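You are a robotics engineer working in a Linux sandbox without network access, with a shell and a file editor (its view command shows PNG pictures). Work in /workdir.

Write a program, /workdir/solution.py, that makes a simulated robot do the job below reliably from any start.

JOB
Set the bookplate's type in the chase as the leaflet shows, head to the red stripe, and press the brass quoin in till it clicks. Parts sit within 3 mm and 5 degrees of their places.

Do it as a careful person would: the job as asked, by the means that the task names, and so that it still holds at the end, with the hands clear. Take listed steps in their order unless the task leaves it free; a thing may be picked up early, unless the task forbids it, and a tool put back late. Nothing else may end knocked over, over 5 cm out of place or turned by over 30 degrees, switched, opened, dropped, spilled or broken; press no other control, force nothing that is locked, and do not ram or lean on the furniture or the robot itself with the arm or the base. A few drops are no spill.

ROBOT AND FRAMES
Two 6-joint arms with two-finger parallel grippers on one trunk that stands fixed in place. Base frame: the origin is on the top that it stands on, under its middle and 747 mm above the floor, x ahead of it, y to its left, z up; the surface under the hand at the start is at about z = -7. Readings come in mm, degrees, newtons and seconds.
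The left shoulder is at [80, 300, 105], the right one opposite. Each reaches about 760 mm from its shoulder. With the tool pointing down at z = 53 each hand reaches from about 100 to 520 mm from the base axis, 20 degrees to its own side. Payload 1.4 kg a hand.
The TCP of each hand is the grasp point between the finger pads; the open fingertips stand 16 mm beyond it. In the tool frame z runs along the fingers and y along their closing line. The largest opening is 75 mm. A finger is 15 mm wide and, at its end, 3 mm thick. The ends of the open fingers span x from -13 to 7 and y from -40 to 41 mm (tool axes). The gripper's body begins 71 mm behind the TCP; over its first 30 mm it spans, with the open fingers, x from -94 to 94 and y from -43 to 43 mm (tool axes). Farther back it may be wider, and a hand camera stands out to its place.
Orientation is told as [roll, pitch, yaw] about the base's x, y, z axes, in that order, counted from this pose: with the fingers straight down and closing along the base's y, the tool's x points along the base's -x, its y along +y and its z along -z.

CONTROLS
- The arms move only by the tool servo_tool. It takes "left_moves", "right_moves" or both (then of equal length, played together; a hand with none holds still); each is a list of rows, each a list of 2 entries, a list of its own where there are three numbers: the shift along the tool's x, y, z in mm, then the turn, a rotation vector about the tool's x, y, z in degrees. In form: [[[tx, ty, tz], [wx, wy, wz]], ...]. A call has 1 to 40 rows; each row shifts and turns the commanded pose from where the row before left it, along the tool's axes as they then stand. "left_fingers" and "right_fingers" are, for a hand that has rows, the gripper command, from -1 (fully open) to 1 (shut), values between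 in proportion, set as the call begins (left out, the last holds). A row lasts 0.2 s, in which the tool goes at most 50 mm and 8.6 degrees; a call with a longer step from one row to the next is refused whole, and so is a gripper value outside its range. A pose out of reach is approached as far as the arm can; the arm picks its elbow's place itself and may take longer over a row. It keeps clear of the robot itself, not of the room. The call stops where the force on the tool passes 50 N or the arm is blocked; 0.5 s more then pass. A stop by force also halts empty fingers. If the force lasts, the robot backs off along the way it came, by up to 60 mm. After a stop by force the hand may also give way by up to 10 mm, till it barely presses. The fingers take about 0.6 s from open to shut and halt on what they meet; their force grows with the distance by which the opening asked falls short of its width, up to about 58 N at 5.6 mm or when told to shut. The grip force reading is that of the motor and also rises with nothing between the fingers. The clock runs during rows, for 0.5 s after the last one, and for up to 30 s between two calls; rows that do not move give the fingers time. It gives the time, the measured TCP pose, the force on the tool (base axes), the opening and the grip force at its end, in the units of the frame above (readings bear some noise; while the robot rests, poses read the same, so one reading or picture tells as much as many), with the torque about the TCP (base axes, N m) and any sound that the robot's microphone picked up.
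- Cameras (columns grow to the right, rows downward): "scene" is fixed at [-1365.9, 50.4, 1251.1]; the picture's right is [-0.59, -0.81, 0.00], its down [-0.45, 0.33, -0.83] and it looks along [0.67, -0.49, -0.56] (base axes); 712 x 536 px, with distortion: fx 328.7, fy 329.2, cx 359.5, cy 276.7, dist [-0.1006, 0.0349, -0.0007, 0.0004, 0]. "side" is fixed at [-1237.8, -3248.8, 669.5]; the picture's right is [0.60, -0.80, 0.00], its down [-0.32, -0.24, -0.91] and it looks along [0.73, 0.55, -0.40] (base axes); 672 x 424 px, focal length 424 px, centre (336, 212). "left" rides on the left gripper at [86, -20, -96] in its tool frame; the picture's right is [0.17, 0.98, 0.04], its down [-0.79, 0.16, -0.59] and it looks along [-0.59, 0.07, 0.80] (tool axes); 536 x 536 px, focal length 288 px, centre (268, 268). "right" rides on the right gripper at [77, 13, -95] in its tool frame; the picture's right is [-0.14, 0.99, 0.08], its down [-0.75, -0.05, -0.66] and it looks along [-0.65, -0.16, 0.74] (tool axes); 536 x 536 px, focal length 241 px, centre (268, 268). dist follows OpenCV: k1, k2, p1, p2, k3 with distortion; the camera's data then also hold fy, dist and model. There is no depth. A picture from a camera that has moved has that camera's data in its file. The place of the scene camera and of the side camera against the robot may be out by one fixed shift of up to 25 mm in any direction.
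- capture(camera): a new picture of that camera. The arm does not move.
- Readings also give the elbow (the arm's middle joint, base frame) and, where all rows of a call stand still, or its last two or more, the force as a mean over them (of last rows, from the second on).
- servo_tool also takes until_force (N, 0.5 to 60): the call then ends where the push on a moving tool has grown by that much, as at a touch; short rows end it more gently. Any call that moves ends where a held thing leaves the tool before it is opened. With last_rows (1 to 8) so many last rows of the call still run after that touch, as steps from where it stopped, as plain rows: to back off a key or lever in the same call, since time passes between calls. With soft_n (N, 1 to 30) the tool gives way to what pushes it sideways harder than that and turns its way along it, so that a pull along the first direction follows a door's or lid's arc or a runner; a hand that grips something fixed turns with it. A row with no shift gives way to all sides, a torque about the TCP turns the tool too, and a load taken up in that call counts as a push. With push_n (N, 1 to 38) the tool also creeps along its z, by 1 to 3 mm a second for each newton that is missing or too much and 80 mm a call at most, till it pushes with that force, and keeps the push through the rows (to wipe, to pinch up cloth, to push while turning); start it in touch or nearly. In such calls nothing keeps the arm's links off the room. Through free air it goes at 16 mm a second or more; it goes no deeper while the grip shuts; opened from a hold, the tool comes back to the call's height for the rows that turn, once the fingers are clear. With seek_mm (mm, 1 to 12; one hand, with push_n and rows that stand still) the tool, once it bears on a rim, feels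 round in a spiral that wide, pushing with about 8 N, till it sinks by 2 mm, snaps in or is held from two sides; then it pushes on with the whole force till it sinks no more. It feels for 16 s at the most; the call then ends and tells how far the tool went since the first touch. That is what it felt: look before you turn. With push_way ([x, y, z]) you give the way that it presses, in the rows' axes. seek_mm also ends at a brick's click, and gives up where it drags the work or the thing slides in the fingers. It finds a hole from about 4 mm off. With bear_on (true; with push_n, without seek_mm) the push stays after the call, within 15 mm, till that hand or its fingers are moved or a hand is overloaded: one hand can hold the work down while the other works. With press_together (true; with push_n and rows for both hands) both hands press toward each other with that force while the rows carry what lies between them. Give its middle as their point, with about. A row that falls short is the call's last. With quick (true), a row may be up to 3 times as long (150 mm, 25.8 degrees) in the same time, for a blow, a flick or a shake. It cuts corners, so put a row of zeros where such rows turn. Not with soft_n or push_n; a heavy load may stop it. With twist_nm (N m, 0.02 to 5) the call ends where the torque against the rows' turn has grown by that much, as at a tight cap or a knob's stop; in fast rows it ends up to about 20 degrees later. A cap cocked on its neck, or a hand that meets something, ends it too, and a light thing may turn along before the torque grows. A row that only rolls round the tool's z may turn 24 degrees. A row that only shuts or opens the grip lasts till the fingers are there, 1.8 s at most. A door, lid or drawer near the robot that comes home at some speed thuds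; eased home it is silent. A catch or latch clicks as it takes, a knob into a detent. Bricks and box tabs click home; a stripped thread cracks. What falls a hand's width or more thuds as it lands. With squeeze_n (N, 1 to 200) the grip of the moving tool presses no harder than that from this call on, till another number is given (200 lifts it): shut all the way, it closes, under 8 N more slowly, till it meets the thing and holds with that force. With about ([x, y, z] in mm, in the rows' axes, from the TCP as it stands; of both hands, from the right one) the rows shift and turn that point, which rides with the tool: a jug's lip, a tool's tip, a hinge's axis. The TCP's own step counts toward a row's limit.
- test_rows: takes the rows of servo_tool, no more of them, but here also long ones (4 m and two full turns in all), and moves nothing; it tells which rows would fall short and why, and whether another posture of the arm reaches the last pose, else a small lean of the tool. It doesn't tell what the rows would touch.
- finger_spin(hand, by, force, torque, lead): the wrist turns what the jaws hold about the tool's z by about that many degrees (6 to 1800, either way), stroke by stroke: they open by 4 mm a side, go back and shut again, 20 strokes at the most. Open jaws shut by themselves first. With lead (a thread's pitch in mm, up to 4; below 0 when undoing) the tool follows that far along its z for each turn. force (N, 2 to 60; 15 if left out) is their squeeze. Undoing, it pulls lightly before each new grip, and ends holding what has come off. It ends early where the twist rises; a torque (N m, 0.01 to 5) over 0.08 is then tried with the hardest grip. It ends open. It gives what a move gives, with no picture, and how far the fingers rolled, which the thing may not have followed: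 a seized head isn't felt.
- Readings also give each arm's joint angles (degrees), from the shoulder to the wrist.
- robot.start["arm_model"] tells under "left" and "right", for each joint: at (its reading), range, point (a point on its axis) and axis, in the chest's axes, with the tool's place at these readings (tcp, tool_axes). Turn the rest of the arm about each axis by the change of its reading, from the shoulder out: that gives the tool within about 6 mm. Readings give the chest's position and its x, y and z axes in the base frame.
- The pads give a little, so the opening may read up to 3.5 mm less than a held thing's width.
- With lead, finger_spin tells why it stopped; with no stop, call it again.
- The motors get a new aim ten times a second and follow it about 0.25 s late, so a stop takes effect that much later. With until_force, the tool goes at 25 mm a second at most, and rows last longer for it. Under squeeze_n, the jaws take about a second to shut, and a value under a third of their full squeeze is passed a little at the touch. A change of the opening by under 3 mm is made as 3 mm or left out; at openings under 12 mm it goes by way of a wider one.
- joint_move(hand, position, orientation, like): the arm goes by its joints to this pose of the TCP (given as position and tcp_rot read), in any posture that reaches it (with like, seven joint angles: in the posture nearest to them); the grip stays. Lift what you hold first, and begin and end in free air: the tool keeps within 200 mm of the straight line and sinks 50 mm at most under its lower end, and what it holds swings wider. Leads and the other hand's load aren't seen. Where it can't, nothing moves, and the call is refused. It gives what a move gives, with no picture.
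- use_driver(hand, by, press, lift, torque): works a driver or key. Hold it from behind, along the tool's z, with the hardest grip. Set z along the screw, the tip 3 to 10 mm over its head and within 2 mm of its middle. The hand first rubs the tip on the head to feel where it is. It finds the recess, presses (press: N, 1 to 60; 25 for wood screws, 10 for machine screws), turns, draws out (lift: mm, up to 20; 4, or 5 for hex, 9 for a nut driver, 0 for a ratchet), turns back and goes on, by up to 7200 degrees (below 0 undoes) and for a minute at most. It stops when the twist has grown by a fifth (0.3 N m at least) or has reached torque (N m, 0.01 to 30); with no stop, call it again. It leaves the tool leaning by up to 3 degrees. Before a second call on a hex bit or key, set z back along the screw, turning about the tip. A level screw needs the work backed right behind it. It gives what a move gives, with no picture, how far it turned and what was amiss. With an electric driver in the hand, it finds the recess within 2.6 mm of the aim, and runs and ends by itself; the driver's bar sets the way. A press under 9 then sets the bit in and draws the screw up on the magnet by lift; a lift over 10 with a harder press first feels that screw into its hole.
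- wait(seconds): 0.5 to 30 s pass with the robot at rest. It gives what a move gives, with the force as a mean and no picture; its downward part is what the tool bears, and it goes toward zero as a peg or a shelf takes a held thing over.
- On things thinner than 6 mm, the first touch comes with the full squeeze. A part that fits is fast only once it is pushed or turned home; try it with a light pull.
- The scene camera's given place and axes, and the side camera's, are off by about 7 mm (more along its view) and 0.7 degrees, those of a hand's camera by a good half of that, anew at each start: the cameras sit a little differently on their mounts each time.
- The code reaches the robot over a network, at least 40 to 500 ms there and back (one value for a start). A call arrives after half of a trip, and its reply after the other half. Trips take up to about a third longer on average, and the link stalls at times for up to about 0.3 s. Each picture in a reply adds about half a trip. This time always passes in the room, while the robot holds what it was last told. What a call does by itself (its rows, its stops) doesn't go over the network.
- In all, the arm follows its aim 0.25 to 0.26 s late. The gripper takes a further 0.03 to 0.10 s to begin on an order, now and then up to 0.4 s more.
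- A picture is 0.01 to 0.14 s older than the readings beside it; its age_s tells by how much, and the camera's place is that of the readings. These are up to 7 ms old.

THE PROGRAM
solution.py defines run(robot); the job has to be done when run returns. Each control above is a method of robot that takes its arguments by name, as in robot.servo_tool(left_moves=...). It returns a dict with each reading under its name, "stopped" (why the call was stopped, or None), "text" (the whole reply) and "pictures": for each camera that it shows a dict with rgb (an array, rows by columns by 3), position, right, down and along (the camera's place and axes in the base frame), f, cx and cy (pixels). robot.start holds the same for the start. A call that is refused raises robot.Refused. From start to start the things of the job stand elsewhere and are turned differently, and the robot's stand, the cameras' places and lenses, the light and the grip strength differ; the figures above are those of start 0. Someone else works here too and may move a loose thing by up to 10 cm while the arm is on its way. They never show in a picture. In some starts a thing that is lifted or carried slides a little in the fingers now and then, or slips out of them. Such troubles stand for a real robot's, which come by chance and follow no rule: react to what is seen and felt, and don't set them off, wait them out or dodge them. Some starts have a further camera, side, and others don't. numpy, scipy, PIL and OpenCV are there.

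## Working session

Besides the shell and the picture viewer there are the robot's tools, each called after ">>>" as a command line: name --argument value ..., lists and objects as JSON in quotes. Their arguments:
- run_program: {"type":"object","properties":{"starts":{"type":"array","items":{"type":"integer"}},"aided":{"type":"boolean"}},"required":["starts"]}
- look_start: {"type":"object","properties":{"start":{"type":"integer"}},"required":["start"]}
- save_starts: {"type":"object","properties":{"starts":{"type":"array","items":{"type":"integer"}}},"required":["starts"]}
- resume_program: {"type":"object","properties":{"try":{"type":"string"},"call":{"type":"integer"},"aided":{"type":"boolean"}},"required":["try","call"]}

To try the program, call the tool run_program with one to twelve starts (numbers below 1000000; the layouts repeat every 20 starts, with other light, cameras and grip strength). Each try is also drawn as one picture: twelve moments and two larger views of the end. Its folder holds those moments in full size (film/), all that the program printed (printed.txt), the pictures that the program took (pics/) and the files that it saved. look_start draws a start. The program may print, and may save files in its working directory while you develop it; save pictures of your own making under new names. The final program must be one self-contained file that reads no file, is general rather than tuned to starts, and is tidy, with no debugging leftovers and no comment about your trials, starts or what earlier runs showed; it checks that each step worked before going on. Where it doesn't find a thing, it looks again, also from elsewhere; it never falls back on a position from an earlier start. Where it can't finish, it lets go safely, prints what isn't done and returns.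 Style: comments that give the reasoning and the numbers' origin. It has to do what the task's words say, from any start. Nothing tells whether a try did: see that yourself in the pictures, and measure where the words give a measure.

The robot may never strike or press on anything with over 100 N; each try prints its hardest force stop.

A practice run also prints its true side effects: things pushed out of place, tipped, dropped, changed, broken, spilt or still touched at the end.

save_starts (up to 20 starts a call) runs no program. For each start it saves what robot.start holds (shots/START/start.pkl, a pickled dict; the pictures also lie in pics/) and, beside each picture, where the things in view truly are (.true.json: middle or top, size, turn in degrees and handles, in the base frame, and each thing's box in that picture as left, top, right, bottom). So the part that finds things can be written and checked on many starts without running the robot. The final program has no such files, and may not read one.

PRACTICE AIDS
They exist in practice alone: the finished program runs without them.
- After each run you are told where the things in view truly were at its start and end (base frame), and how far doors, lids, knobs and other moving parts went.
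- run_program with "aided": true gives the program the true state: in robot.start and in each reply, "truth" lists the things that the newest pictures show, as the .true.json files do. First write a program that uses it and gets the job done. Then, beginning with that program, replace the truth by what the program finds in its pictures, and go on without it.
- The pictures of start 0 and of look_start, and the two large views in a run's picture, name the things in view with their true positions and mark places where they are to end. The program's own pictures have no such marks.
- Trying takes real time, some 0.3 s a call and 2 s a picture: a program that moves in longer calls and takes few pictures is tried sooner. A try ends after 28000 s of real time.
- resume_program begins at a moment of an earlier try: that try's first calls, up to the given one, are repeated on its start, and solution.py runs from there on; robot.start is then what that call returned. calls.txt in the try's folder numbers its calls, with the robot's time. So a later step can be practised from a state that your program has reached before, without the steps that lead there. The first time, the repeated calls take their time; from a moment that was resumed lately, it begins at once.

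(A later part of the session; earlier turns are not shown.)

```bash
cd /workdir; cat dev/src/40_hand* dev/src/50_arm*
```

```text
# ======================================================================================
# The hand as its own camera sees it
# ======================================================================================

# A finger's outline, triangulated from pictures of the open and the shut hand: tool x,
# distance outward from half the opening, tool z. It runs from the far edge round the tip
# and up the back. The tips lean inward, so they are what touches a part.
TIP = 16.0
FINGER = np.array([[-40, 0.2, -27.7], [-4.7, -1.3, 13.5], [6.8, -1.0, TIP], [7.6, 1.5, TIP],
                   [8.1, 6.2, -11.7], [8.0, 22.5, -50.0], [8.0, 23.4, -59.6]])
FULL_OPENING = 75.0


def on_finger(points, which, opening):
    return (np.asarray(points, float) + [0, opening / 2, 0]) * [1, which, 1]


def find_mount(views, told_mount):
    """Where the camera truly sits on the hand. Its given place is some mm out, so it is
    shifted till the fingers' outline lies on the edges that stay put through all the views."""
    still_edges = np.median([edge_field(view.rgb, 0.8, 0.08) for view in views], axis=0)
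    outline = Shape()
    for which in (-1, 1):
        for a, b in itertools.pairwise(on_finger(FINGER, which, FULL_OPENING)):
            outline.line(a, b, step=1.5)
    camera = copy.copy(views[0])
    camera.pose = told_mount
    for span, blur in ((10.0, 1.5), (1.2, 0.6)):
        points = outline.pieces[:, 0]
        along = camera.project(points + outline.pieces[:, 1]) - camera.project(points)
        twice = 2 * np.arctan2(along[:, 0], -along[:, 1])
        steps = np.linspace(-span, span, 31)
        shifts = np.array(list(itertools.product(steps, steps, 1.8 * steps))) @ told_mount[:3, :3].T
        found = sample(cv2.GaussianBlur(still_edges, (0, 0), blur), camera.project(points - shifts[:, None]))
        agreement = (found * np.c_[np.cos(twice), np.sin(twice)]).sum((1, 2))
        camera.pose = shift(*shifts[agreement.argmax()]) @ camera.pose
    return camera.pose


def sight_past_hand(view, mount, opening):
    """Mask of the pixels that neither the fingers nor the gripper's body cover."""
    lower = np.r_[FINGER[1:5], [[-26, 0, -12], [-26, 6, -12], [8, 0, -12]]]
    upper = np.r_[FINGER[4:], lower[-3:], [FINGER[0], [8, 2, -60], [-70, 2, -60], [-70, 23, -60]]]
    solids = [on_finger(part, which, opening) for part in (lower, upper) for which in (-1, 1)]
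    half = max(50, opening / 2 + 24)
    solids.append(list(itertools.product((9, -90), (-half, half), (-61, -100))))
    solids.append(list(itertools.product((-10, -80), (-35, 35), (-100, -150))))
    mask = np.ones(view.rgb.shape[:2], np.uint8)
    for solid in solids:
        pixels = view.project(carry(view.pose @ inv(mount), solid))
        cv2.fillConvexPoly(mask, cv2.convexHull(np.round(pixels).astype(np.int32)), 0)
    return cv2.erode(mask, np.ones((5, 5), np.uint8))


# ======================================================================================
# What the arms' readings truly mean
# ======================================================================================

class ArmModel:
    """Turns joint readings into the hand's true pose. It is fitted to all the places at
    which the hand's camera has located itself on the mat."""

    # How far each unknown may be from zero: the foot's place, the zeros of the six joints, the
    # give of joints 2 to 5 (degrees per N m), the play of joints 4 and 5, the fingers' seat.
    SPREAD = np.array([10.0] * 3 + [3] * 6 + [0.3, 0.3, 1, 1] + [0.4] * 2 + [1.5] * 3 + [0.25] * 2)
    # What the fitted model leaves unexplained, in mm and degrees; mostly play in the wrist.
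    SCATTER = np.array([1.0, 1.0, 0.6, 0.3, 0.3, 0.2])

    def __init__(self, side):
        self.side = side
        self.values = np.zeros(len(self.SPREAD))
        self.joints, self.poses = [], []

    def pose(self, joints, values=None):
        values = self.values if values is None else values
        torque = gravity_torque(self.side, joints)
        true = np.add(joints, values[3:9])
        true[..., 1:5] += values[9:13] * torque
        true[..., 3:5] += values[13:15] * np.tanh(torque[..., 2:] / 0.2)
        return shift(*values[:3]) @ forward(self.side, true) @ from_vector(np.r_[values[15:], 0])

    def posture(self, pose):
        """Joint readings at which the hand truly has this pose (or these poses)."""
        aim = pose
        for _ in range(4):
            aim = aim @ inv(self.pose(inverse(self.side, aim))) @ pose
        return inverse(self.side, aim)

    def misses(self, values, joints, poses):
        """Shifts and turns, in the world's axes, from the model's poses to measured ones."""
        own = self.pose(joints, values)
        turns = Rotation.from_matrix(poses[:, :3, :3] @ own[:, :3, :3].transpose(0, 2, 1))
        return np.c_[poses[:, :3, 3] - own[:, :3, 3], turns.as_rotvec(degrees=True)]

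    def cost(self, values, misses):
        """Residuals for least squares; the arcsinh keeps a stray view from weighing much."""
        return np.r_[np.arcsinh(misses / self.SCATTER).ravel(), values / self.SPREAD]

    def learn(self, joints, poses, rounds=3):
        self.joints += joints
        self.poses += poses
        joints, poses = np.array(self.joints), np.array(self.poses)
        self.values = least_squares(lambda values: self.cost(values, self.misses(values, joints, poses)),
                                    self.values, x_scale=self.SPREAD, max_nfev=rounds).x


def count_cells(model, views, mount):
    """Each view tells its place on the grid only within a cell. This finds the whole cells that
    make one arm's views agree with its readings. It gives the grid's pose as this arm has
    it and the views that agree, and leaves their poses in the grid's axes."""
    located = []
    for view in views:
        start = search_grid(view, view.pose)
        if start is not None:
            pose, support = refine_on_grid(view, start, trust=(10, 2))
            if support > GRID_SUPPORT:
                located.append((view, pose, yaw_of(view.pose @ inv(pose))))
    if len(located) < 3:
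        raise Trouble("the mat's grid cannot be made out")
    views, cameras, yaws = zip(*located)
    joints, hands = np.array([view.joints for view in views]), np.array(cameras) @ inv(mount)

    def in_cells(unknown):
        grid = turn(2, unknown[2]) @ shift(*unknown[:2])
        misses = model.misses(unknown[3:], joints, grid @ hands)
        return misses[:, :2] @ grid[:2, :2] / GRID_PITCH, misses[:, 2:]

    def cost(unknown, sideways):
        cells, rest = in_cells(unknown)
        # The grid's pose stands in for the foot's x, y and turn, so those are held at zero.
        return np.r_[model.cost(unknown[3:], np.c_[sideways * wrap(cells, 1) * GRID_PITCH, rest]),
                     unknown[[3, 4, 6]] * 10, unknown[:2] / 1e3]

    # Heights and angles first: they are not ambiguous, and they take out most of the error.
    unknown = least_squares(cost, np.r_[0, 0, np.median(yaws), model.values], args=(0,)).x
    unknown[:2] -= np.angle(np.exp(2j * np.pi * in_cells(unknown)[0]).sum(0)) / (2 * np.pi) * GRID_PITCH
    unknown = least_squares(cost, unknown, args=(1,)).x
    agreeing = []
    for view, camera, cells, rest in zip(views, cameras, *in_cells(unknown)):
        if norm(np.r_[wrap(cells, 1) * GRID_PITCH, rest[0]]) < 6 and norm(rest[1:]) < 2:
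            view.pose = shift(*-np.round(cells) * GRID_PITCH) @ camera
            agreeing.append(view)
    return turn(2, unknown[2]) @ shift(*unknown[:2]), agreeing


# ======================================================================================
# Moving an arm and looking through its camera
# ======================================================================================

GRID_SUPPORT = 150  # pixels of line, each way, that make a view's place certain
SWING_PLAY = 0.165  # degrees by which the arm trails its first motor, either way; no weight takes up that play
PARKED = np.array([0.0, -25, 112, 85, 0, 0])  # drawn in, the hand high over its own foot


class Arm:
    """One arm. `aim` and `read` are poses as the robot reckons them; `pose` is the true one."""

    def __init__(self, robot, side):
        self.robot, self.side = robot, side
        self.model = ArmModel(side)
        self.fix = np.eye(4)  # what the last picture showed beyond the model
        self.heard, self.swing = "", 0.0
        self.take(robot.start)
        self.aim = self.read
        self.first_view = self.as_view(robot.start["pictures"][side])
        self.mount = inv(self.read) @ self.first_view.told_pose
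        self.tint, self.grid = np.zeros(2), np.eye(4)

    def take(self, reply):
        roll, pitch, yaw = reply[self.side + "_tcp_rot"]
        self.read = flat(*reply[self.side + "_position"], yaw) @ turn(1, pitch) @ turn(0, roll) @ TOOL_DOWN
        self.joints = inverse(self.side, self.read)  # finer than the joint readings' tenth of a degree
        self.joints[0] = self.trail(self.joints[0])
        self.opening = reply[self.side + "_opening"]

    def trail(self, motor):
        self.swing = np.clip(self.swing, motor - SWING_PLAY, motor + SWING_PLAY)
        return self.swing

    @property
    def pose(self):
        return self.model.pose(self.joints) @ self.fix

    @property
    def lag(self):
        """From the hand to its aim, in the world's axes. The arm is soft, so this is what it
        presses with: about 2 N a mm. It is much steadier than the force reading."""
        return self.aim[:3, 3] - self.read[:3, 3]

    def follow(self, aims, opening=None, slack=8.0, **options):
        """Run through the aims, a row each. The hand may end `slack` mm from the last one."""
        if opening is not None:
            options[self.side + "_fingers"] = float(np.clip(1 - 2 * opening / FULL_OPENING, -1, 1))
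        for first in range(0, len(aims), 40):
            steps = [to_vector(inv(a) @ b) for a, b in itertools.pairwise([self.aim, *aims[first:first + 40]])]
            options[self.side + "_moves"] = np.reshape(steps, (-1, 2, 3)).tolist()
            try:
                reply = self.robot.servo_tool(**options)
            except self.robot.Refused as refusal:
                raise Trouble(f"a move was refused: {refusal}")
            for aim in aims[first:first + 40][:-2]:
                self.trail(inverse(self.side, aim)[0])
            self.take(reply)
            self.heard += reply["text"].lower()
            self.aim = aims[first:first + 40][-1]
            mm, degrees = apart(self.aim, self.read)
            if reply["stopped"] or mm > slack or degrees > slack / 3:
                self.aim = self.read  # after a move that fell short the robot goes on from where it is
                raise Trouble(f"the {self.side} arm fell short: {reply['stopped']}")

    def fingers(self, opening, slack=8.0):
        self.follow([self.aim] * 4, opening, slack)

    def travel(self, postures, opening=None):
        """Go through postures, straight in the joints."""
        fine = np.concatenate([np.linspace(a, b, 2 + int(norm(b - a)))
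                               for a, b in itertools.pairwise([inverse(self.side, self.aim), *postures])])
        aims = [self.aim]
        for pose in forward(self.side, fine):
            if max(np.divide(apart(aims[-1], pose), (26, 6))) > 1:  # with a fine step more, within a row's limit
                aims.append(pose)
        self.fix = np.eye(4)
        self.follow(aims[1:] + [pose, pose], opening)

    def reading_for(self, pose):
        joints = self.model.posture(pose @ inv(self.fix))
        if joint_room(joints) < 0:
            raise Trouble(f"a pose is out of the {self.side} arm's reach")
        joints[0] += np.clip(5 * (joints[0] - self.swing), -SWING_PLAY, SWING_PLAY)
        return forward(self.side, joints)

    def move(self, pose, step=12.0, slack=8.0, exact=False):
        """Go straight to a true pose, `step` mm a row. The joints stick; to be `exact`, the aim is
        then moved on by most of what is missing, till the hand is within 0.7 mm."""
        goal = self.reading_for(pose)
        self.follow(between(self.aim, goal, step, step / 2.5) + [goal], slack=slack)
        for _ in range(4 if exact else 0):
            missing = goal[:3, 3] - self.read[:3, 3]
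            if norm(missing) < 0.9:
                break
            self.follow([shift(*0.4 * missing) @ self.aim], slack=slack)

    def as_view(self, picture):
        view = View(picture)
        view.joints, view.opening = self.joints, self.opening
        return view

    def snap(self):
        return self.as_view(self.robot.capture(camera=self.side)["pictures"][self.side])

    def prepare(self, view):
        view.pose, view.tint = self.model.pose(view.joints) @ self.mount, self.tint
        view.open_sight = sight_past_hand(view, self.mount, view.opening)

    def locate(self, view):
        """Place a view on the grid, if it shows enough of it and that fits the readings."""
        self.prepare(view)
        expected = inv(self.grid) @ view.pose
        pose, support = refine_on_grid(view, expected, trust=(3, 0.7))
        if support < 4 * GRID_SUPPORT and (start := search_grid(view, expected)) is not None:
            pose, support = max((pose, support), refine_on_grid(view, start, trust=(10, 2)), key=lambda r: r[1])
        mm, degrees = apart(pose, expected)
        if support > GRID_SUPPORT and mm < 22 and degrees < 4:
            view.pose, view.on_grid = self.grid @ pose, True

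    def look(self):
        """A new picture, which also tells where the hand truly is."""
        view = self.snap()
        self.locate(view)
        if view.on_grid:
            hand = view.pose @ inv(self.mount)
            if norm(np.array(self.model.joints) - self.joints).min() > 6:
                self.model.learn([self.joints], [hand])
            self.fix = inv(self.model.pose(self.joints)) @ hand
        view.pose = self.pose @ self.mount
        return view


def sharpness(view, points):
    """A weight for how well a view resolves level points: about 1 from 300 mm straight above."""
    return (view.eye[2] * 300**2 / norm(points - view.eye) ** 3) ** 2


def from_above(views, points, values):
    """Mean of the views' `values` at the points, weighted by how well each view shows them."""
    total = weights = 0.0
    for view in views:
        weight = view.shows(points) * sharpness(view, points)
        total, weights = total + weight * sample(values(view), view.project(points)), weights + weight
    return total / (weights + 1e-4)


def warmth(view):
    """How much more orange than the mat each pixel is, 0 to 1: wood and brass stand out."""
    return np.clip((hue(view.rgb) - np.float32(view.tint)).sum(2), 0, 1)


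def calibrate(arms, surveys):
    """From each arm's survey views: its camera's seat and tint, the grid's pose, the arm's model."""
    grids, groups = [], []
    for arm, views in zip(arms, surveys):
        arm.mount = find_mount(views, arm.mount)
        arm.tint = np.median(np.concatenate([view.piece_hues[view.pieces[:, 0, 1] < view.centre[1]] for view in views
                                             if view.pose[1, 2] * SIDE[arm.side] < 0.3]), axis=0)
        for view in views:
            arm.prepare(view)
        grid, agreeing = count_cells(arm.model, views, arm.mount)
        grids.append(grid)
        groups.append(agreeing)
    # The arms can disagree by half a cell, so what both see between them decides on the cell.
    x, y = np.mgrid[50:550:4, -300:300:4]
    spots = carry(inv(grids[0]), np.dstack([x, y, 0 * x + 12]))
    first = from_above(groups[0], spots, warmth)
    nearest = np.round((carry(inv(grids[0]), [300, 0, 0]) - carry(inv(grids[1]), [300, 0, 0]))[:2] / GRID_PITCH)

    def likeness(offset):
        pair = first, from_above(groups[1], spots - np.r_[offset, 0], warmth)
        return np.multiply(*(image - cv2.GaussianBlur(image, (0, 0), 6) for image in pair)).sum()

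    offset = max(((nearest + cells) * GRID_PITCH for cells in itertools.product((-1, 0, 1), repeat=2)), key=likeness)
    grid = shift(z=GRID_HEIGHT) @ grids[0] @ from_vector(to_vector(inv(grids[0]) @ grids[1] @ shift(*-offset)) / 2)
    for arm, views, agreeing, own in zip(arms, surveys, groups, (grid, grid @ shift(*offset))):
        arm.grid = grid
        arm.model.learn([view.joints for view in agreeing],
                        [own @ view.pose @ inv(arm.mount) for view in agreeing], rounds=40)
        for view in views:
            arm.locate(view)
```

```bash
cd /workdir; cat dev/src/90_job*
```

```text
# ======================================================================================
# The job
# ======================================================================================

# Postures of the left arm (mirrored for the right) from which its camera sees its half of the
# mat. The hand stays high and near its own foot, where nothing tall stands.
SURVEY = np.array([[10, -20, 100, 85, 15, 85], [20, -20, 100, 85, -15, 85], [-10, -30, 115, 85, -30, 105],
                   [-30, 5, 87, 85, 0, 10], [-35, -10, 92, 85, 0, -80], [-20, -30, 112, 85, 30, -110]], float)


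def raised(pose, height):
    return shift(z=height) @ pose


def nearest_way(pose, other):
    """The pose or its half turn, whichever is nearer to the other."""
    return min(pose, pose @ turn(2, 180), key=lambda way: apart(way, other)[1])


class Slot:
    """A place in the forme (its middle on the floor, in the chase's axes) and the part that is set there."""

    def __init__(self, kind, place, closes_line):
        self.kind, self.place, self.closes_line = kind, np.array(place), closes_line
        self.thing = None


class Job:
    def __init__(self, robot):
        self.arms = [Arm(robot, side) for side in SIDE]
        self.arm = self.arms[0]  # the arm at work; the other one is parked
        self.held = self.in_hand = None
        self.loose, self.lines, self.shunned = [], [], []

    # ---------------------------------------------------------------- looking

    def tour(self):
        """Each arm's views from the survey postures."""
        surveys = []
        for arm in self.arms:
            mirror = SIDE[arm.side] ** np.array([1, 0, 0, 0, 1, 1])
            surveys.append([])
            for posture in (*SURVEY * mirror, PARKED):
                arm.travel([posture], FULL_OPENING)
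                surveys[-1].append(arm.snap())
        return surveys

    def survey(self):
        for arm in self.arms:
            arm.travel([PARKED], FULL_OPENING)
        surveys = [views + [arm.first_view] for arm, views in zip(self.arms, self.tour())]
        calibrate(self.arms, surveys)
        views = [view for views in surveys for view in views if view.on_grid]
        self.room = Room(self.arm.grid)
        for view in views:
            self.room.carve(view)
        self.chase = find_chase(views)
        self.kinds = make_kinds(self.chase.scale)
        self.loose = [b for b in find_blocks(views, [k for k in self.kinds.values() if k.ink], BENCH) if b.score > 0.72]
        for name in ("reglet", "bar", "quoin"):
            kind = self.kinds[name]
            found = find_plain(views, kind, BENCH, [kind.rests()[name == "quoin"]])
            self.loose += [thing for thing in found if not self.chase.covers(thing.middle)][:1]
        y = self.chase.head
        for names in FORME:
            sizes = np.array([self.kinds[name].size for name in names])
            xs = np.cumsum(sizes[:, 0]) - sizes[:, 0] / 2 - sizes[:, 0].sum() / 2
            self.lines.append([Slot(self.kinds[name], [x, y - sizes[0, 1] / 2, self.chase.floor], x == xs[-1])
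                               for name, x in zip(names, xs)])
            y -= sizes[0, 1]
        say('found', self.chase.scale, ' '.join('%s:%.2f' % (b.kind.name, b.score) for b in self.loose))  #D

    @property
    def filled(self):
        return [slot for line in self.lines for slot in line if slot.thing]

    def look(self):
        view = self.arm.look()
        if view.on_grid:
            self.room.carve(view)
        keep(self, view)  #D
        return view

    def screens(self, but=None):
        """What may hide something else from the camera."""
        things = self.loose + [slot.thing for slot in self.filled] + [self.chase] + [self.held] * bool(self.held)
        if self.held:
            self.held.pose = self.arm.pose @ self.in_hand
        return [(thing.shape, thing.pose) for thing in things if thing is not but]

    def see_loose(self, view, thing):
        """Find a loose part again, close to where it was."""
        kind, others = thing.kind, self.screens(but=thing)
        if kind.ink and thing.pose[2, 2] > 0.9:
            found = read_block(view, [kind], thing.middle, 15, thing.pose[2, 3], others)
            good = found.score > 0.65
        else:
            rest = max(kind.rests(), key=lambda rest: abs(rest[2, :3] @ thing.pose[2, :3]))
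            found = find_plain([view], kind, around(thing.middle, kind.size[0] / 2 + 25), [rest], 0.0, others)[0]
            good = found.score > 0.4
        say('see', kind.name, view.on_grid, to_vector(inv(thing.pose) @ found.pose).round(1), found.score)  #D
        if not good:
            raise Trouble(f"the {kind.name} is not where it was")
        thing.pose = nearest_way(found.pose, thing.pose) if kind.either_way else found.pose

    def see_held(self, view):
        """Follow the part in the fingers. Between them it can slide two ways and pivot."""
        shape, pose, others = self.held.shape, self.arm.pose @ self.in_hand, self.screens(but=self.held)
        if self.arm.opening < 3:
            raise Trouble(f"the {self.held.kind.name} has left the fingers")
        free = abs(self.in_hand[1, :3]) < 0.7
        stayed = fit_edges([view], shape, pose, [0.2] * 3 + [0.4] * 3 + [0], 2, others)
        guess = search_edges(view, shape, pose, np.r_[8 * free, 20 * ~free], others)
        slid = fit_edges([view], shape, guess, np.r_[0.2 + free, 0.4 + 2 * ~free, 0], 3, others)
        if slid.score > stayed.score + 0.06 or stayed.score < 0.45: say('  slip', to_vector(inv(pose) @ slid.pose).round(1), stayed.score, slid.score, self.arm.opening)  #D
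        if slid.score > stayed.score + 0.15:
            self.in_hand = inv(self.arm.pose) @ slid.pose

    def see_chase(self, view):
        """Fit the chase anew; what is set in it goes along."""
        chase, others = self.chase, self.screens(but=self.chase)
        guess = flat(*chase.pose[:2, 3], 0, yaw_of(chase.pose))
        guess = search_edges(view, chase.shape, guess, np.array([10, 10, 0, 0, 0, 4]), others)
        fit = fit_edges([view], chase.shape, guess, [3, 3, 1, 0.4, 0.4, 2, 0], others=others)
        if apart(chase.pose, fit.pose)[0] > 1 or fit.score < 0.55 or not view.on_grid: say('  chase', view.on_grid, to_vector(inv(chase.pose) @ fit.pose).round(1), fit.score)  #D
        if fit.score < 0.35:
            raise Trouble("the chase is not where it was")
        for slot in self.filled:
            slot.thing.pose = fit.pose @ inv(chase.pose) @ slot.thing.pose
        chase.pose = fit.pose

    def see_forme(self):
        view = self.look()
        self.see_chase(view)
        for slot in self.filled:
            thing, others = slot.thing, self.screens(but=slot.thing)
            fit = fit_lying([view], thing.shape, search_edges(view, thing.shape, thing.pose, np.array([3, 8, 0, 0, 0, 4]), others), others, 3)
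            thing.score = fit.score
            if fit.count > 20 and fit.score > 0.4:
                thing.pose = fit.pose
        say('  forme', ' '.join('%s %.1f %.1f %.0f (%.1f)' % (s.kind.name, *self.offset(s)[[0, 1, 5]], s.thing.score) for s in self.filled[-6:]))  #D

    def offset(self, slot, pose=None):
        """Shift and turn of a pose (or of the slot's part) from the slot's place, in the chase's axes."""
        local = shift(*-slot.place) @ inv(self.chase.pose) @ (slot.thing.pose if pose is None else pose)
        return to_vector(nearest_way(local, np.eye(4)))

    # ---------------------------------------------------------------- moving parts

    def planner(self, but=None):
        things = self.loose + [slot.thing for slot in self.filled]
        self.room.settle(self.chase, things)
        return Planner(self.arms, self.room, self.chase, [thing for thing in things if thing is not but])

    def park(self):
        self.arm.travel(self.planner().route(self.arm, PARKED, self.arm.opening))

    def go(self, arm, pose, opening=None):
        """Bring a hand to a pose in free air; the other arm makes way first."""
        if arm is not self.arm:
            self.park()
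            self.arm = arm
        arm.travel(self.planner().route(arm, arm.model.posture(pose), arm.opening if opening is None else opening), opening)

    def steer(self, point, goal, **how):
        """Move a frame that rides with the tool to a goal. Up to a degree of lean is left as it is:
        so small a turn would be lost in the wrist's play, and the fingers would then miss."""
        lean = to_vector(self.arm.pose @ point @ inv(goal))[3:5]
        if norm(lean) < 1:
            goal = shift(*goal[:3, 3]) @ from_vector([0, 0, 0, *lean, 0]) @ shift(*-goal[:3, 3]) @ goal
        self.arm.move(goal @ inv(point), **how)

    def take(self, thing, hold, width):
        arm = self.arm
        self.steer(inv(hold), raised(thing.pose, 22))
        thing.pose = fit_lying([self.look()], thing.shape, thing.pose, self.screens(but=thing), reach=6).pose
        self.steer(inv(hold), thing.pose, step=6, exact=True)
        arm.fingers(0)
        if abs(arm.opening - width + 1) > 3:
            raise Trouble(f"the fingers did not close on the {thing.kind.name}")
        # Between the fingers the part has been squared and centred; the picture tells the rest.
        view = self.look()
        slip = to_vector(inv(arm.pose) @ thing.pose @ hold)
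        self.in_hand = from_vector(slip * [1, 0, 1, 0, 1, 0]) @ inv(hold)
        axis = abs(self.in_hand[1, :3]).argmax()
        roll = np.degrees(np.arcsin(self.in_hand[2, axis] * np.sign(self.in_hand[1, axis])))
        self.in_hand = shift(*PAD) @ turn(0, -roll) @ shift(*-PAD) @ self.in_hand
        say('took', thing.kind.name, slip.round(1), roll, arm.opening - width)  #D
        self.loose.remove(thing)
        self.held, self.width = thing, width
        self.see_held(view)
        arm.move(raised(arm.pose, HOVER))

    def let_go(self, spare):
        arm, thing = self.arm, self.held
        thing.pose = arm.pose @ self.in_hand
        arm.fingers(self.width + spare)
        self.held = None
        arm.move(raised(arm.pose, 16), step=4)
        arm.move(raised(arm.pose, HOVER - 26))
        return thing

    def put_down(self, pose):
        """Set the held part on the mat."""
        arm, planner, tools = self.arm, self.planner(), []
        for lean in (0, -7, 7, -15, 15):
            tool = pose @ inv(self.in_hand) @ shift(*PAD) @ turn(1, lean) @ shift(*-PAD)
            tools.append(raised(tool, -carry(tool @ self.in_hand, self.held.shape.pieces[:, 0])[:, 2].min()))
        prices = planner.price(arm, np.array(tools), self.width + 10) + [0, 0.4, 0.4, 0.8, 0.8]
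        say('put', prices)  #D
        tool = tools[prices.argmin()]
        self.go(arm, raised(tool, HOVER))
        self.see_held(self.look())
        arm.move(raised(tool, 6))
        arm.move(raised(tool, -1), step=3)
        thing = self.let_go(10)
        arm.move(raised(arm.pose, 10))
        thing.pose = pose
        self.loose.append(thing)

    def fetch(self, slot):
        """Get the slot's part into a hand, held as it has to be set."""
        thing = max((thing for thing in self.loose if thing.kind is slot.kind), key=lambda thing: thing.score)
        for _ in range(10):
            step = self.planner(but=thing).next_step(thing, self.chase.pose @ shift(*slot.place), self.shunned)
            before = thing.pose
            self.go(step.arm, raised(before @ step.hold, HOVER), step.width + Planner.SPARE)
            self.see_loose(self.look(), thing)
            if max(apart(before, thing.pose)) > 6:
                continue
            self.take(thing, step.hold, step.width)
            if step.stop is None:
                return
            self.put_down(step.stop)
        raise Trouble(f"the {slot.kind.name} could not be taken the right way round")

    # ---------------------------------------------------------------- in the chase

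    def guide(self, slot, x, y, z, tilt=0.0, step=3.0):
        """Bring the held part to an offset from its place; `tilt` lowers its left end."""
        self.steer(self.in_hand, self.chase.pose @ shift(*slot.place + [x, y, z]) @ turn(1, -tilt), step=step, slack=12)

    def check(self, slot):
        """Look where the held part is, as an offset from its place."""
        view = self.look()
        self.see_held(view)
        self.see_chase(view)
        say('  at', self.offset(slot, self.arm.pose @ self.in_hand).round(1), 'lag', (self.arm.lag @ self.chase.pose[:3, :3]).round(1))  #D
        return self.offset(slot, self.arm.pose @ self.in_hand)

    def line_up(self, slot, x, y, z, tilt=0.0):
        for _ in range(3):
            self.guide(slot, x, y, z, tilt, step=6)
            if norm(self.check(slot)[:3] - [x, y, z]) < 3:
                return

    def extent(self, slots):
        """The corners of the set parts' common bounds, in the chase's axes."""
        points = carry(inv(self.chase.pose), np.concatenate([slot.thing.corners for slot in slots]))
        return points.min(0), points.max(0)

    def set_in(self, slot):
        arm, kind = self.arm, slot.kind
        wall, top = self.chase.rim - self.chase.floor, INK_HEIGHT * self.chase.scale + 5
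        beside = [other for other in self.filled if other.place[1] == slot.place[1]]
        ahead = [other for other in self.filled if other not in beside]
        x = 4 + (self.extent(beside)[1][0] - slot.place[0] + kind.size[0] / 2 if beside else -1)
        y = -8 + (self.extent(ahead)[0][1] - slot.place[1] - kind.size[1] / 2 if ahead else 0)
        self.go(arm, self.chase.pose @ shift(*slot.place + [x, y, top + 12]) @ inv(self.in_hand))
        self.check(slot)
        if kind.name == "quoin":
            self.line_up(slot, 0, -0.7, top)
            for z in range(21, -16, -3):
                self.steer(self.in_hand, self.chase.pose @ shift(*slot.place + [0, -0.7, z]), step=3, slack=30)
                self.check(slot)
                say(z, arm.robot.last[arm.side + '_ft_force'], [l for l in arm.robot.last['text'].splitlines() if not l.startswith(('left', 'right', 'chest', 'time'))])  #D
                if "click" in arm.heard:
                    break
            arm.move(arm.pose)
        elif kind.ink:
            level = wall + 4 if slot.closes_line else 3
            self.line_up(slot, x, y, top)
            self.guide(slot, x, y, level, step=5)
            self.guide(slot, -3.5, y, level)
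            self.guide(slot, -2.5, y, -3)
        else:
            self.line_up(slot, 0, y + 3, top)
            self.guide(slot, 0, y + 3, wall + 4, step=5)
            self.guide(slot, 0, 3, wall + 4, step=2)
            self.check(slot)  #D
            y = -2.5 if kind.name == "bar" else -7
            self.guide(slot, 0, y, wall + 4)
            self.line_up(slot, 3, y, wall + 8, tilt=4)
            self.guide(slot, 3, y, wall, tilt=4)
            self.guide(slot, -3.5, y, wall, tilt=4)
            self.guide(slot, -3, y, wall - 5)
            self.check(slot)  #D
            self.guide(slot, -1, -7, wall - 5)
            self.guide(slot, -1, -6.5, -3)
        x, y, z, _, _, yaw = self.check(slot)
        if z > 2:
            raise Trouble(f"the {kind.name} did not go down")
        slot.thing = self.let_go(3.5 if kind.name == "bar" else 5.5)
        slot.thing.pose = self.chase.pose @ flat(*slot.place + [x, y, 0], yaw)
        self.see_forme()

    def push_home(self, slot):
        """Push a part toward the head with the shut fingers. They lean back so that their ends
        touch first, low down, where the push cannot tip it over."""
        x, y = self.offset(slot)[:2]
        spot = slot.place + [x, -slot.kind.size[1] / 2 - 2, min(10, 0.55 * slot.kind.size[1])]
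        turns = [turn(0, 13) @ TOOL_DOWN @ turn(2, flip) @ turn(1, tilt) for flip in (0, 180) for tilt in (0, -10, 10, -20, 20)]
        tools, planner = self.chase.pose @ shift(*spot) @ np.array(turns) @ shift(*-PAD), self.planner()
        prices = np.array([planner.price(arm, tools, 0, in_chase=True) + 0.5 * (arm is not self.arm) for arm in self.arms])
        a, t = np.unravel_index(prices.argmin(), prices.shape)
        say('push', slot.kind.name, self.arms[a].side, t, prices.min())  #D

        def at(y, z):
            return self.chase.pose @ shift(*spot + [0, y, z]) @ turns[t]

        self.go(self.arms[a], at(y - 4, 36) @ shift(*-PAD), 0)
        self.see_chase(self.look())
        self.steer(shift(*PAD), at(y - 4, 22))
        self.see_chase(self.look())
        self.steer(shift(*PAD), at(y - 4, 0), step=5)
        self.steer(shift(*PAD), at(3, 0), step=2)
        self.look(); say('  pushed', (self.arm.lag @ self.chase.pose[:3, :3]).round(1), (inv(self.chase.pose) @ self.arm.pose @ shift(*PAD))[:3, 3] - spot)  #D
        self.steer(shift(*PAD), at(-4, 0), step=4)
        self.steer(shift(*PAD), at(-4, 40))
        slot.thing.pose = self.chase.pose @ shift(*slot.place + [x, 0, 0])
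        self.arm.fingers(50)
        self.see_forme()

    def work(self):
        self.survey()
        for line in self.lines:
            for slot in line:
                self.fetch(slot)
                self.set_in(slot)
            for _ in range(3):
                if slot.kind.name in ("reglet", "bar") and self.offset(slot)[1] < -1:
                    self.push_home(slot)
        self.park()


def run(robot):
    robot = Spy(robot)  #D
    try:
        Job(robot).work()
    except Trouble as trouble:
        say(traceback.format_exc())  #D
        print(f"Not done: {trouble}")
```

```bash
cd /workdir; cat dev/src/60_parts* dev/src/70_find*
```

```text
# ======================================================================================
# The parts. All sizes were measured by fitting these models to pictures of the things,
# and hold for a chase of 188 mm; the whole set scales with the chase.
# A part's axes, and the chase's: x along the line, y to the head, z up from its underside.
# ======================================================================================

BLOCK_LENGTH, BLOCK_HEIGHT, INK_HEIGHT = 34.25, 21.7, 22.65
# Each block's width and the outline of its mirrored letter (ink to the right of the way;
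# holes after a bar). F and P are not in the bookplate; they are known so as to be left alone.
BLOCKS = {
    "star": (37.5, "0,17.1 2.2,5.2 8.7,8.7 5.2,2.2 17.2,0 5.2,-2.2 8.7,-8.7 2.2,-5.2 0,-17.1 -2.2,-5.2 "
                   "-8.7,-8.7 -5.2,-2.2 -17.2,0 -5.2,2.2 -8.7,8.7 -2.2,5.2"),
    "E": (24.1, "-10.5,15 10.4,15 10.3,8.4 8.1,8.4 8.1,-8.4 10.3,-8.4 10.4,-15 -10.4,-15 -10.4,-2.2 -5.6,-2.2 "
                "-5.1,-8.5 0.5,-8.6 0.5,-3.1 -3.5,-3.1 -3.5,3.6 0.5,3.6 0.5,8.6 -5.1,8.5 -5.6,3.1 -10.5,3.1"),
    "X": (27.1, "-10.9,15 -2.6,15 -2.6,8.7 -3.6,8.6 -1.9,4.1 0.6,8.6 -0.3,8.5 -0.4,15 11.4,15 11.3,8.4 9.5,8.4 "
                "4.9,1.1 10.1,-8.5 11.8,-8.4 11.9,-15 2.8,-15 2.9,-8.7 4.7,-8.6 2.1,-3.2 -1.1,-8.7 0.6,-8.8 "
                "0.7,-15 -12,-15 -11.8,-8.5 -10.1,-8.4 -4.7,0.3 -9,8.4 -10.8,8.4"),
    "L": (22.6, "-3.1,15 9.6,15 9.4,8.5 7.5,8.5 7.5,-8.4 9.4,-8.4 9.6,-15 -9.6,-15 -9.6,-1.5 -5.1,-1.5 "
                "-4.5,-8.5 0,-8.5 0,8.5 -3,8.5"),
    "I": (14.1, "-5.5,15 5.5,15 5.4,8.4 3.4,8.4 3.4,-8.4 5.4,-8.4 5.5,-15 -5.5,-15 -5.4,-8.4 -3.4,-8.4 "
                "-3.4,8.4 -5.4,8.4"),
    "B": (25.6, "11.2,15 11,8.4 8.9,8.4 8.9,-8.5 11,-8.5 11.2,-15 -3.1,-15 -7.7,-13.9 -10.5,-10.7 -11.2,-6 "
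                "-10.3,-2.1 -8.2,0.5 -10.1,3 -10.9,7 -10,11.2 -7.3,14 -3,15 "
                "| -1.7,8.6 -3.1,6.9 -3.1,4.8 -1.7,3.1 1.5,3 1.5,8.6 "
                "| -1.9,-2.5 -3.6,-4.3 -3.5,-6.8 -1.9,-8.6 1.5,-8.7 1.5,-2.4"),
    "R": (28.6, "12.7,15 12.6,8.5 10.3,8.5 10.3,-8.5 12.7,-8.5 12.8,-15 0.4,-15 0.5,-8.4 2.4,-8.4 2.4,-3 "
                "-0.5,-3.1 -1.6,-4.9 -1.9,-11 -3.3,-13.9 -6,-15 -12.8,-15 -12.7,-8.5 -10.1,-8.5 -9.6,-3.2 "
                "-7.8,0 -10.1,2.8 -11,7 -9.9,11.4 -6.9,14.1 -3.1,15 "
                "| -1,8.6 -2.6,6.9 -2.7,4.5 -1.2,2.6 2.4,2.4 2.4,8.7"),
    "S": (21.2, "-8.5,14.4 -5.1,14.3 -4.6,12.4 -1.5,14.4 2,15.1 5.9,13.8 8.2,10.8 9.2,6.5 8.8,1.9 6.9,-1.8 "
                "3.4,-3.7 -1.1,-5.2 -2.4,-7.3 -1.1,-9.6 2.1,-9 4.6,-5 8.9,-4.7 8.9,-14.4 5.5,-14.4 4.9,-12.4 "
                "1.9,-14.4 -1.6,-15.1 -5.7,-14 -8.3,-10.8 -9.1,-6 -8.5,-1.2 -6.5,2.2 -2.8,4 1.2,5.5 2.4,7.5 "
                "1.2,9.5 -1.7,9 -4,5.4 -8.5,5"),
    "F": (20.0, "-8.3,15 8.3,15 8.3,8.3 6.4,8.3 6.4,-8.5 8.3,-8.5 8.3,-15 -2.8,-15 -2.8,-8.5 0.4,-8.5 0.4,-3.2 "
                "-2.6,-3.2 -2.6,3.5 0.4,3.5 0.4,8.4 -4.3,8.4 -4.3,2.4 -8.3,2.4"),
    "P": (30.0, "13.4,15 13.4,8.3 10.6,8.3 10.6,-8.5 13.4,-8.5 13.4,-15 -3.6,-15 -3.6,-8.5 1.5,-8.5 1.5,-4.2 "
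                "-4.5,-3.8 -9.8,-1.8 -12.5,1.5 -13.3,5.7 -12.3,10 -9.3,13.3 -4,15 "
                "| -2,8.3 -4,6.5 -4,4.2 -2,2.4 1.6,2.1 1.6,8.5"),
}
# The forme as the leaflet shows it from above, stripe at the top, in the order of its steps.
FORME = [["star", "X", "E", "star"], ["reglet"], ["S", "I", "R", "B", "I", "L"], ["bar"], ["quoin"]]


def corners(low, high):
    return np.array(list(itertools.product(*zip(low, high))), float)


def centred(width, length, height, bottom=0.0):
    return np.array([[-width / 2, -length / 2, bottom], [width / 2, length / 2, height]])


class Kind:
    """A sort of part at this start's size: its edges, its bounds, and the box that it is held by."""

    def __init__(self, name, shape, scale, ink=()):
        self.name, self.shape = name, shape.scaled(scale)
        self.bounds = np.array([self.shape.pieces[:, 0].min(0), self.shape.pieces[:, 0].max(0)])
        self.size = self.bounds[1] - self.bounds[0]
        self.handle = self.shape.boxes[-1]
        self.ink = [outline * scale for outline in ink]
        self.either_way = name in ("star", "I", "reglet", "bar", "quoin")  # the same after a half turn

    def rests(self):
        """The ways in which it can lie, upright first, each centred over the origin."""
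        turns = [turn(0, 0), turn(0, 90), turn(0, -90), turn(1, 90), turn(1, -90), turn(0, 180)]
        poses = []
        for rest in turns[:6 if self.ink else 2]:
            points = carry(rest, corners(*self.bounds))
            poses.append(shift(*-points.mean(0)[:2], -points[:, 2].min()) @ rest)
        return poses

    @functools.cache
    def face(self, step):
        """Points over a block's top and a rim round it, and how light they should look."""
        half = np.ceil((self.size[:2] / 2 + 1.5) / step).astype(int)
        x, y = np.meshgrid(*((np.arange(-n, n) + 0.5) * step for n in half))
        fine = np.full((8 * len(x), 8 * len(x.T)), 0.3, np.float32)
        for outlines, level in (([corners(*self.bounds)[[0, 2, 6, 4], :2]], 1), (self.ink, 0)):
            cv2.fillPoly(fine, [np.int32((outline / step + half) * 8) for outline in outlines], level)
        picture = cv2.resize(cv2.GaussianBlur(fine, (0, 0), 4), x.shape[::-1], interpolation=cv2.INTER_AREA)
        return np.dstack([x, y, 0 * x + self.size[2]]), picture


def make_kinds(scale):
    kinds = {}
    for name, (width, text) in BLOCKS.items():
        shape = Shape().box(*centred(width, BLOCK_LENGTH, BLOCK_HEIGHT), step=3)
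        top = shape.pieces[:, 0, 2] > BLOCK_HEIGHT - 0.1
        shape.pieces[top, 4, :2] = shape.pieces[top, 2:4, :2].sum(1)  # the top is lighter than what is round it
        ink = [np.array([point.split(",") for point in outline.split()], float) for outline in text.split("|")]
        for outline in ink:
            for a, b in zip(outline, np.roll(outline, -1, axis=0)):
                # The letter's flanks are dark too, so on the near side its outline lies at their foot.
                inward = np.array([b[1] - a[1], a[0] - b[0], 0]) / norm(b - a)
                for height, facing in ((BLOCK_HEIGHT, -inward), (INK_HEIGHT, inward + [0, 0, 0.2])):
                    shape.line([*a, height], [*b, height], (facing, facing), inward, step=3)
        kinds[name] = Kind(name, shape, scale, ink)
    for name, thickness in (("reglet", 9.0), ("bar", 17.1)):
        kinds[name] = Kind(name, Shape().box(*centred(126.2, thickness, 20.1)), scale)
    # The quoin's body tapers over its lowest 5 mm; on it stands a tab to hold it by.
    quoin, profile = Shape(), np.array([[-6.1, 0], [-8.1, 5], [-8.1, 20.1], [8.1, 20.1], [8.1, 5], [6.1, 0]])
    sides = np.roll(profile, -1, axis=0) - profile
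    normals = np.c_[np.zeros(6), -sides[:, 1], sides[:, 0]] / norm(sides)[:, None]
    for i, (point, side) in enumerate(zip(profile, sides)):
        if i not in (1, 4):
            quoin.line([-35.1, *point], [35.1, *point], normals[[i - 1, i]])
        for end in (-1, 1):
            quoin.line([35.1 * end, *point], [35.1 * end, *point + side], (normals[i], (end, 0, 0)), step=3)
    quoin.solid(*centred(70.2, 16.2, 20.1, bottom=3)).box(*centred(28, 7.8, 34.2, bottom=20.1), step=3)
    kinds["quoin"] = Kind("quoin", quoin, scale)
    return kinds


class Chase:
    """A frame on a plate. At its foot two shoulders leave a pocket for the quoin."""

    def __init__(self, pose=np.eye(4), scale=1.0):
        self.pose, self.scale = pose, scale
        floor, rim, wall, head, shoulder, pocket = 11.15, 23.05, 64.1, 56.15, -44.0, 36.25
        self.floor, self.rim, self.wall, self.head, self.shoulder = scale * np.array([floor, rim, wall, head, shoulder])
        shape = Shape().box(*centred(187.6, 171.7, floor), step=6).box(*centred(171.3, 155.4, rim, floor), step=6)
        shape.boxes = shape.boxes[:1]
        right = np.array([[pocket, -head], [pocket, shoulder], [wall, shoulder], [wall, head]])
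        inside = np.r_[right, right[::-1] * [-1, 1]]
        for a, b in zip(inside, np.roll(inside, -1, axis=0)):
            inward = np.r_[a[1] - b[1], b[0] - a[0], 0] / norm(b - a)
            shape.line([*a, rim], [*b, rim], ((0, 0, 1), inward), step=5)
            shape.line([*a, floor], [*b, floor], (inward, inward), step=6)
        self.stripe = np.array([[-30.3, 60.85, rim], [30.3, 60.85, rim], [30.3, 73.4, rim], [-30.3, 73.4, rim]])
        for a, b in zip(self.stripe, np.roll(self.stripe, -1, axis=0)):
            shape.line(a, b)
        for sign, solid in itertools.product((-1, 1), ([[0, head, 0], [85.6, 77.7, rim]],
                                                       [[0, -head, 0], [85.6, -77.7, rim]],
                                                       [[wall, -head, 0], [85.6, head, rim]],
                                                       [[pocket, -head, 0], [wall, shoulder, rim]])):
            shape.solid(*np.sort(np.multiply(solid, [sign, 1, 1]), axis=0))
        self.shape, self.stripe = shape.scaled(scale), self.stripe * scale
        self.pocket = pocket * scale

    def covers(self, point, margin=0.0):
        return (abs(carry(inv(self.pose), point)[..., :2]) < self.shape.boxes[0, 1, :2] + margin).all(-1)


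class Thing:
    """A part as last seen, and how well the picture matched it."""

    def __init__(self, kind, pose, score):
        self.kind, self.pose, self.score = kind, pose, score

    @property
    def shape(self):
        return self.kind.shape

    @property
    def middle(self):
        return carry(self.pose, self.kind.bounds.mean(0))

    @property
    def corners(self):
        return carry(self.pose, corners(*self.kind.bounds))

    def distance_to(self, points):
        local = carry(inv(self.pose), points)
        return norm(local - np.clip(local, *self.kind.bounds))


# ======================================================================================
# Finding things in pictures
# ======================================================================================

BENCH = np.array([[-60.0, -580.0], [720.0, 660.0]])  # the corners of what the arms can reach


def around(point, radius):
    return np.asarray(point)[:2] + [[-radius], [radius]]


def level_grid(area, step, height):
    x, y = np.mgrid[area[0, 0]:area[1, 0]:step, area[0, 1]:area[1, 1]:step]
    return np.dstack([x, y, 0 * x + height])


def best_views(views, points, count):
    """The views that show the points best: most of them, large, and from above."""
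    def worth(view):
        return view.shows(points).mean() ** 4 * view.eye[2] / norm(view.eye - points.mean(0)) ** 3

    return sorted((view for view in views if view.shows(points).mean() > 0.3), key=worth)[:-count - 1:-1]


def fit_lying(views, shape, guess, others=(), reach=4.0):
    """Fit something that lies on a level surface: it can only slide and turn about the upright."""
    upright = abs(guess[2, :3]) > 0.7
    return fit_edges(views, shape, guess, np.r_[3.0 * ~upright, 4.0 * upright, 0], reach, others)


def outline_candidates(views, shape, rest, area, floor, count):
    """Poses at which the top edges of a shape, lying as `rest`, match the views' edges best.
    All views are laid onto the level of that top, where only edges of that height agree."""
    middles, halves = carry(rest, shape.pieces[:, 0]), shape.pieces[:, 1] @ rest[:3, :3].T
    top = middles[:, 2] > middles[:, 2].max() - 1.1
    middles, halves, height = middles[top, :2] @ [1, 1j], halves[top, :2] @ [1, 1j], middles[top, 2].mean()
    step = 2.0 if np.ptp(area, axis=0).max() > 400 else 1.0
    points = level_grid(area, step, floor + height)
    edges, weights = 0.0, 1e-6
    for view in views:
        weight = cv2.erode(view.shows(points).astype(np.float32), np.ones((5, 5))) * sharpness(view, points)
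        field = edge_field(sample(view.rgb, view.project(points)), 0.7, 0.06)
        edges, weights = edges + weight * (field @ np.complex64([1, -1j])), weights + weight
    size = [fft.next_fast_len(n) for n in points.shape[:2]]
    spectrum = fft.fft2(ndimage.gaussian_filter(np.complex64(edges / weights), 0.6), size)
    dots = (middles[:, None] + halves[:, None] * [-0.67, 0, 0.67]).ravel() / step
    twice = np.repeat(halves**2 / abs(halves), 3)
    best, best_yaw = np.zeros(size), np.zeros(size)
    for yaw in np.arange(0, 360, 3 if abs(middles).max() > 40 else 6):
        spin, pattern = np.exp(1j * np.radians(yaw)), np.zeros(size, np.complex64)
        at = np.round(dots * spin)
        np.add.at(pattern, (at.real.astype(int), at.imag.astype(int)), twice * spin**2)
        match = fft.ifft2(spectrum * fft.fft2(pattern).conj()).real
        best_yaw[match > best] = yaw
        best = np.maximum(best, match)
    peaks = np.argwhere((best == ndimage.maximum_filter(best, int(16 / step))) & (best > 0))
    peaks = peaks[np.argsort(-best[tuple(peaks.T)])[:count]]
    # An outline hardly tells which way round a thing lies, so each pose comes with its half turn.
    half_turn = flat(middles.real.min() + middles.real.max(), middles.imag.min() + middles.imag.max(), 0, 180)
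    return [flat(*area[0] + peak * step, floor, best_yaw[tuple(peak)]) @ way @ rest
            for peak in peaks for way in (np.eye(4), half_turn)]


def hue_at(views, points):
    """The hue of these points against the mat's, as the best views of them have it."""
    found = [hue(sample(view.rgb, view.project(points)[None]))[0][view.shows(points)] - view.tint
             for view in best_views(views, points, 3)]
    return np.concatenate(found).mean(0) if found else np.zeros(2)


def find_chase(views, area=BENCH, scales=(0.94, 1.0, 1.06)):
    found = []
    for scale in scales:
        model = Chase(scale=scale)
        for guess in outline_candidates(views, model.shape, np.eye(4), area, 0.0, 2):
            shown = best_views(views, carry(guess, model.shape.pieces[:, 0]), 6)
            fit = fit_edges(shown, model.shape, guess, [3, 3, 0, 0, 0, 3, 0.03], reach=6)
            chase = Chase(fit.pose, scale * fit.size)
            if hue_at(views, carry(chase.pose, (chase.stripe + chase.stripe.mean(0)) / 2))[0] > 0.2:
                found.append((fit.score, chase))
    score, chase = max(found, key=lambda pair: pair[0], default=(0, None))
    return chase if score > 0.45 else None


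def face_match(view, kind, pose, others=()):
    """How like its letter a block's face looks (a correlation; 0 if most of it is hidden)."""
    points, expected = kind.face(round(np.clip(0.9 * norm(view.eye - pose[:3, 3]) / view.focal, 0.5, 1.5), 1))
    points = carry(pose, points)
    seen = view.shows(points)
    for shape, place in others:
        seen &= ~hidden_by(shape.boxes, place, points.reshape(-1, 3), view.eye).reshape(seen.shape)
    if seen.mean() < 0.4 or carry(inv(pose), view.eye)[2] < kind.size[2] + 20:
        return 0.0
    a, b = (v[seen] - v[seen].mean() for v in (np.float32(sample(view.rgb, view.project(points))[..., 1]), expected))
    return float(a @ b / (norm(a) * norm(b) + 1e-6))


def read_block(view, kinds, spot, radius, floor=0.0, others=()):
    """The upright block near a spot, as the kind and pose that match best."""
    step = round(np.clip(norm(view.eye - spot) / view.focal, 0.8, 1.3), 1)
    half = int((radius + 22) / step)
    x, y = np.meshgrid(*[(np.arange(-half, half) + 0.5) * step] * 2)
    patch = np.dstack([x, y, 0 * x + kinds[0].size[2]])
    green = cv2.GaussianBlur(np.float32(view.rgb[..., 1]), (0, 0), 0.5)
    guesses = []
    for yaw in range(0, 360, 8):
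        frame = flat(*spot[:2], floor, yaw)
        picture = sample(green, view.project(carry(frame, patch)))
        for kind in kinds:
            match = cv2.matchTemplate(picture, kind.face(step)[1], cv2.TM_CCOEFF_NORMED)
            offsets = (np.dstack(np.indices(match.shape)[::-1]) - np.array(match.shape[::-1]) // 2) * step
            peak = np.unravel_index(np.where(norm(offsets) <= radius, match, -1).argmax(), match.shape)
            guesses.append(Thing(kind, frame @ shift(*offsets[peak]), match[peak]))
    tried = []
    for guess in sorted(guesses, key=lambda thing: -thing.score):
        if len(tried) < 5 and not any(t.kind is guess.kind and apart(t.pose, guess.pose)[1] < 20 for t in tried):
            pose = fit_lying([view], guess.shape, guess.pose, others, reach=3).pose
            tried.append(Thing(guess.kind, pose, face_match(view, guess.kind, pose, others)))
    return max(tried, key=lambda thing: thing.score)


def find_blocks(views, kinds, area, floor=0.0):
    """All upright blocks in an area. Patches of wood colour of a block's size tell where to read."""
    points = level_grid(area, 3.0, floor + 15)
    wood = np.float32(from_above(views, points, warmth))
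    wood = cv2.GaussianBlur(wood - cv2.morphologyEx(wood, cv2.MORPH_OPEN, np.ones((19, 19))), (0, 0), 3.5)
    blocks = []
    for spot in points[(wood == ndimage.maximum_filter(wood, 7)) & (wood > 0.08)]:
        reads = [read_block(view, kinds, spot, 20, floor)
                 for view in best_views(views, spot + corners(*centred(36, 36, 8)), 2)]
        blocks += [block for block in reads if block.score > 0.6]
    blocks.sort(key=lambda block: -block.score)
    return [b for i, b in enumerate(blocks) if all(norm(b.middle - other.middle) > 22 for other in blocks[:i])]


def find_plain(views, kind, area, rests, floor=0.0, others=()):
    """Likely poses of a thing by its edges alone, best first."""
    found = []
    for rest in rests:
        for guess in outline_candidates(views, kind.shape, rest, area, floor, 25 if area is BENCH else 6):
            shown = best_views(views, carry(guess, kind.shape.pieces[:, 0]), 4)
            fit = fit_lying(shown, kind.shape, guess, others)
            found.append(Thing(kind, fit.pose, fit.score * fit.count / (fit.count + 15)))
    return sorted(found, key=lambda thing: -thing.score)
```

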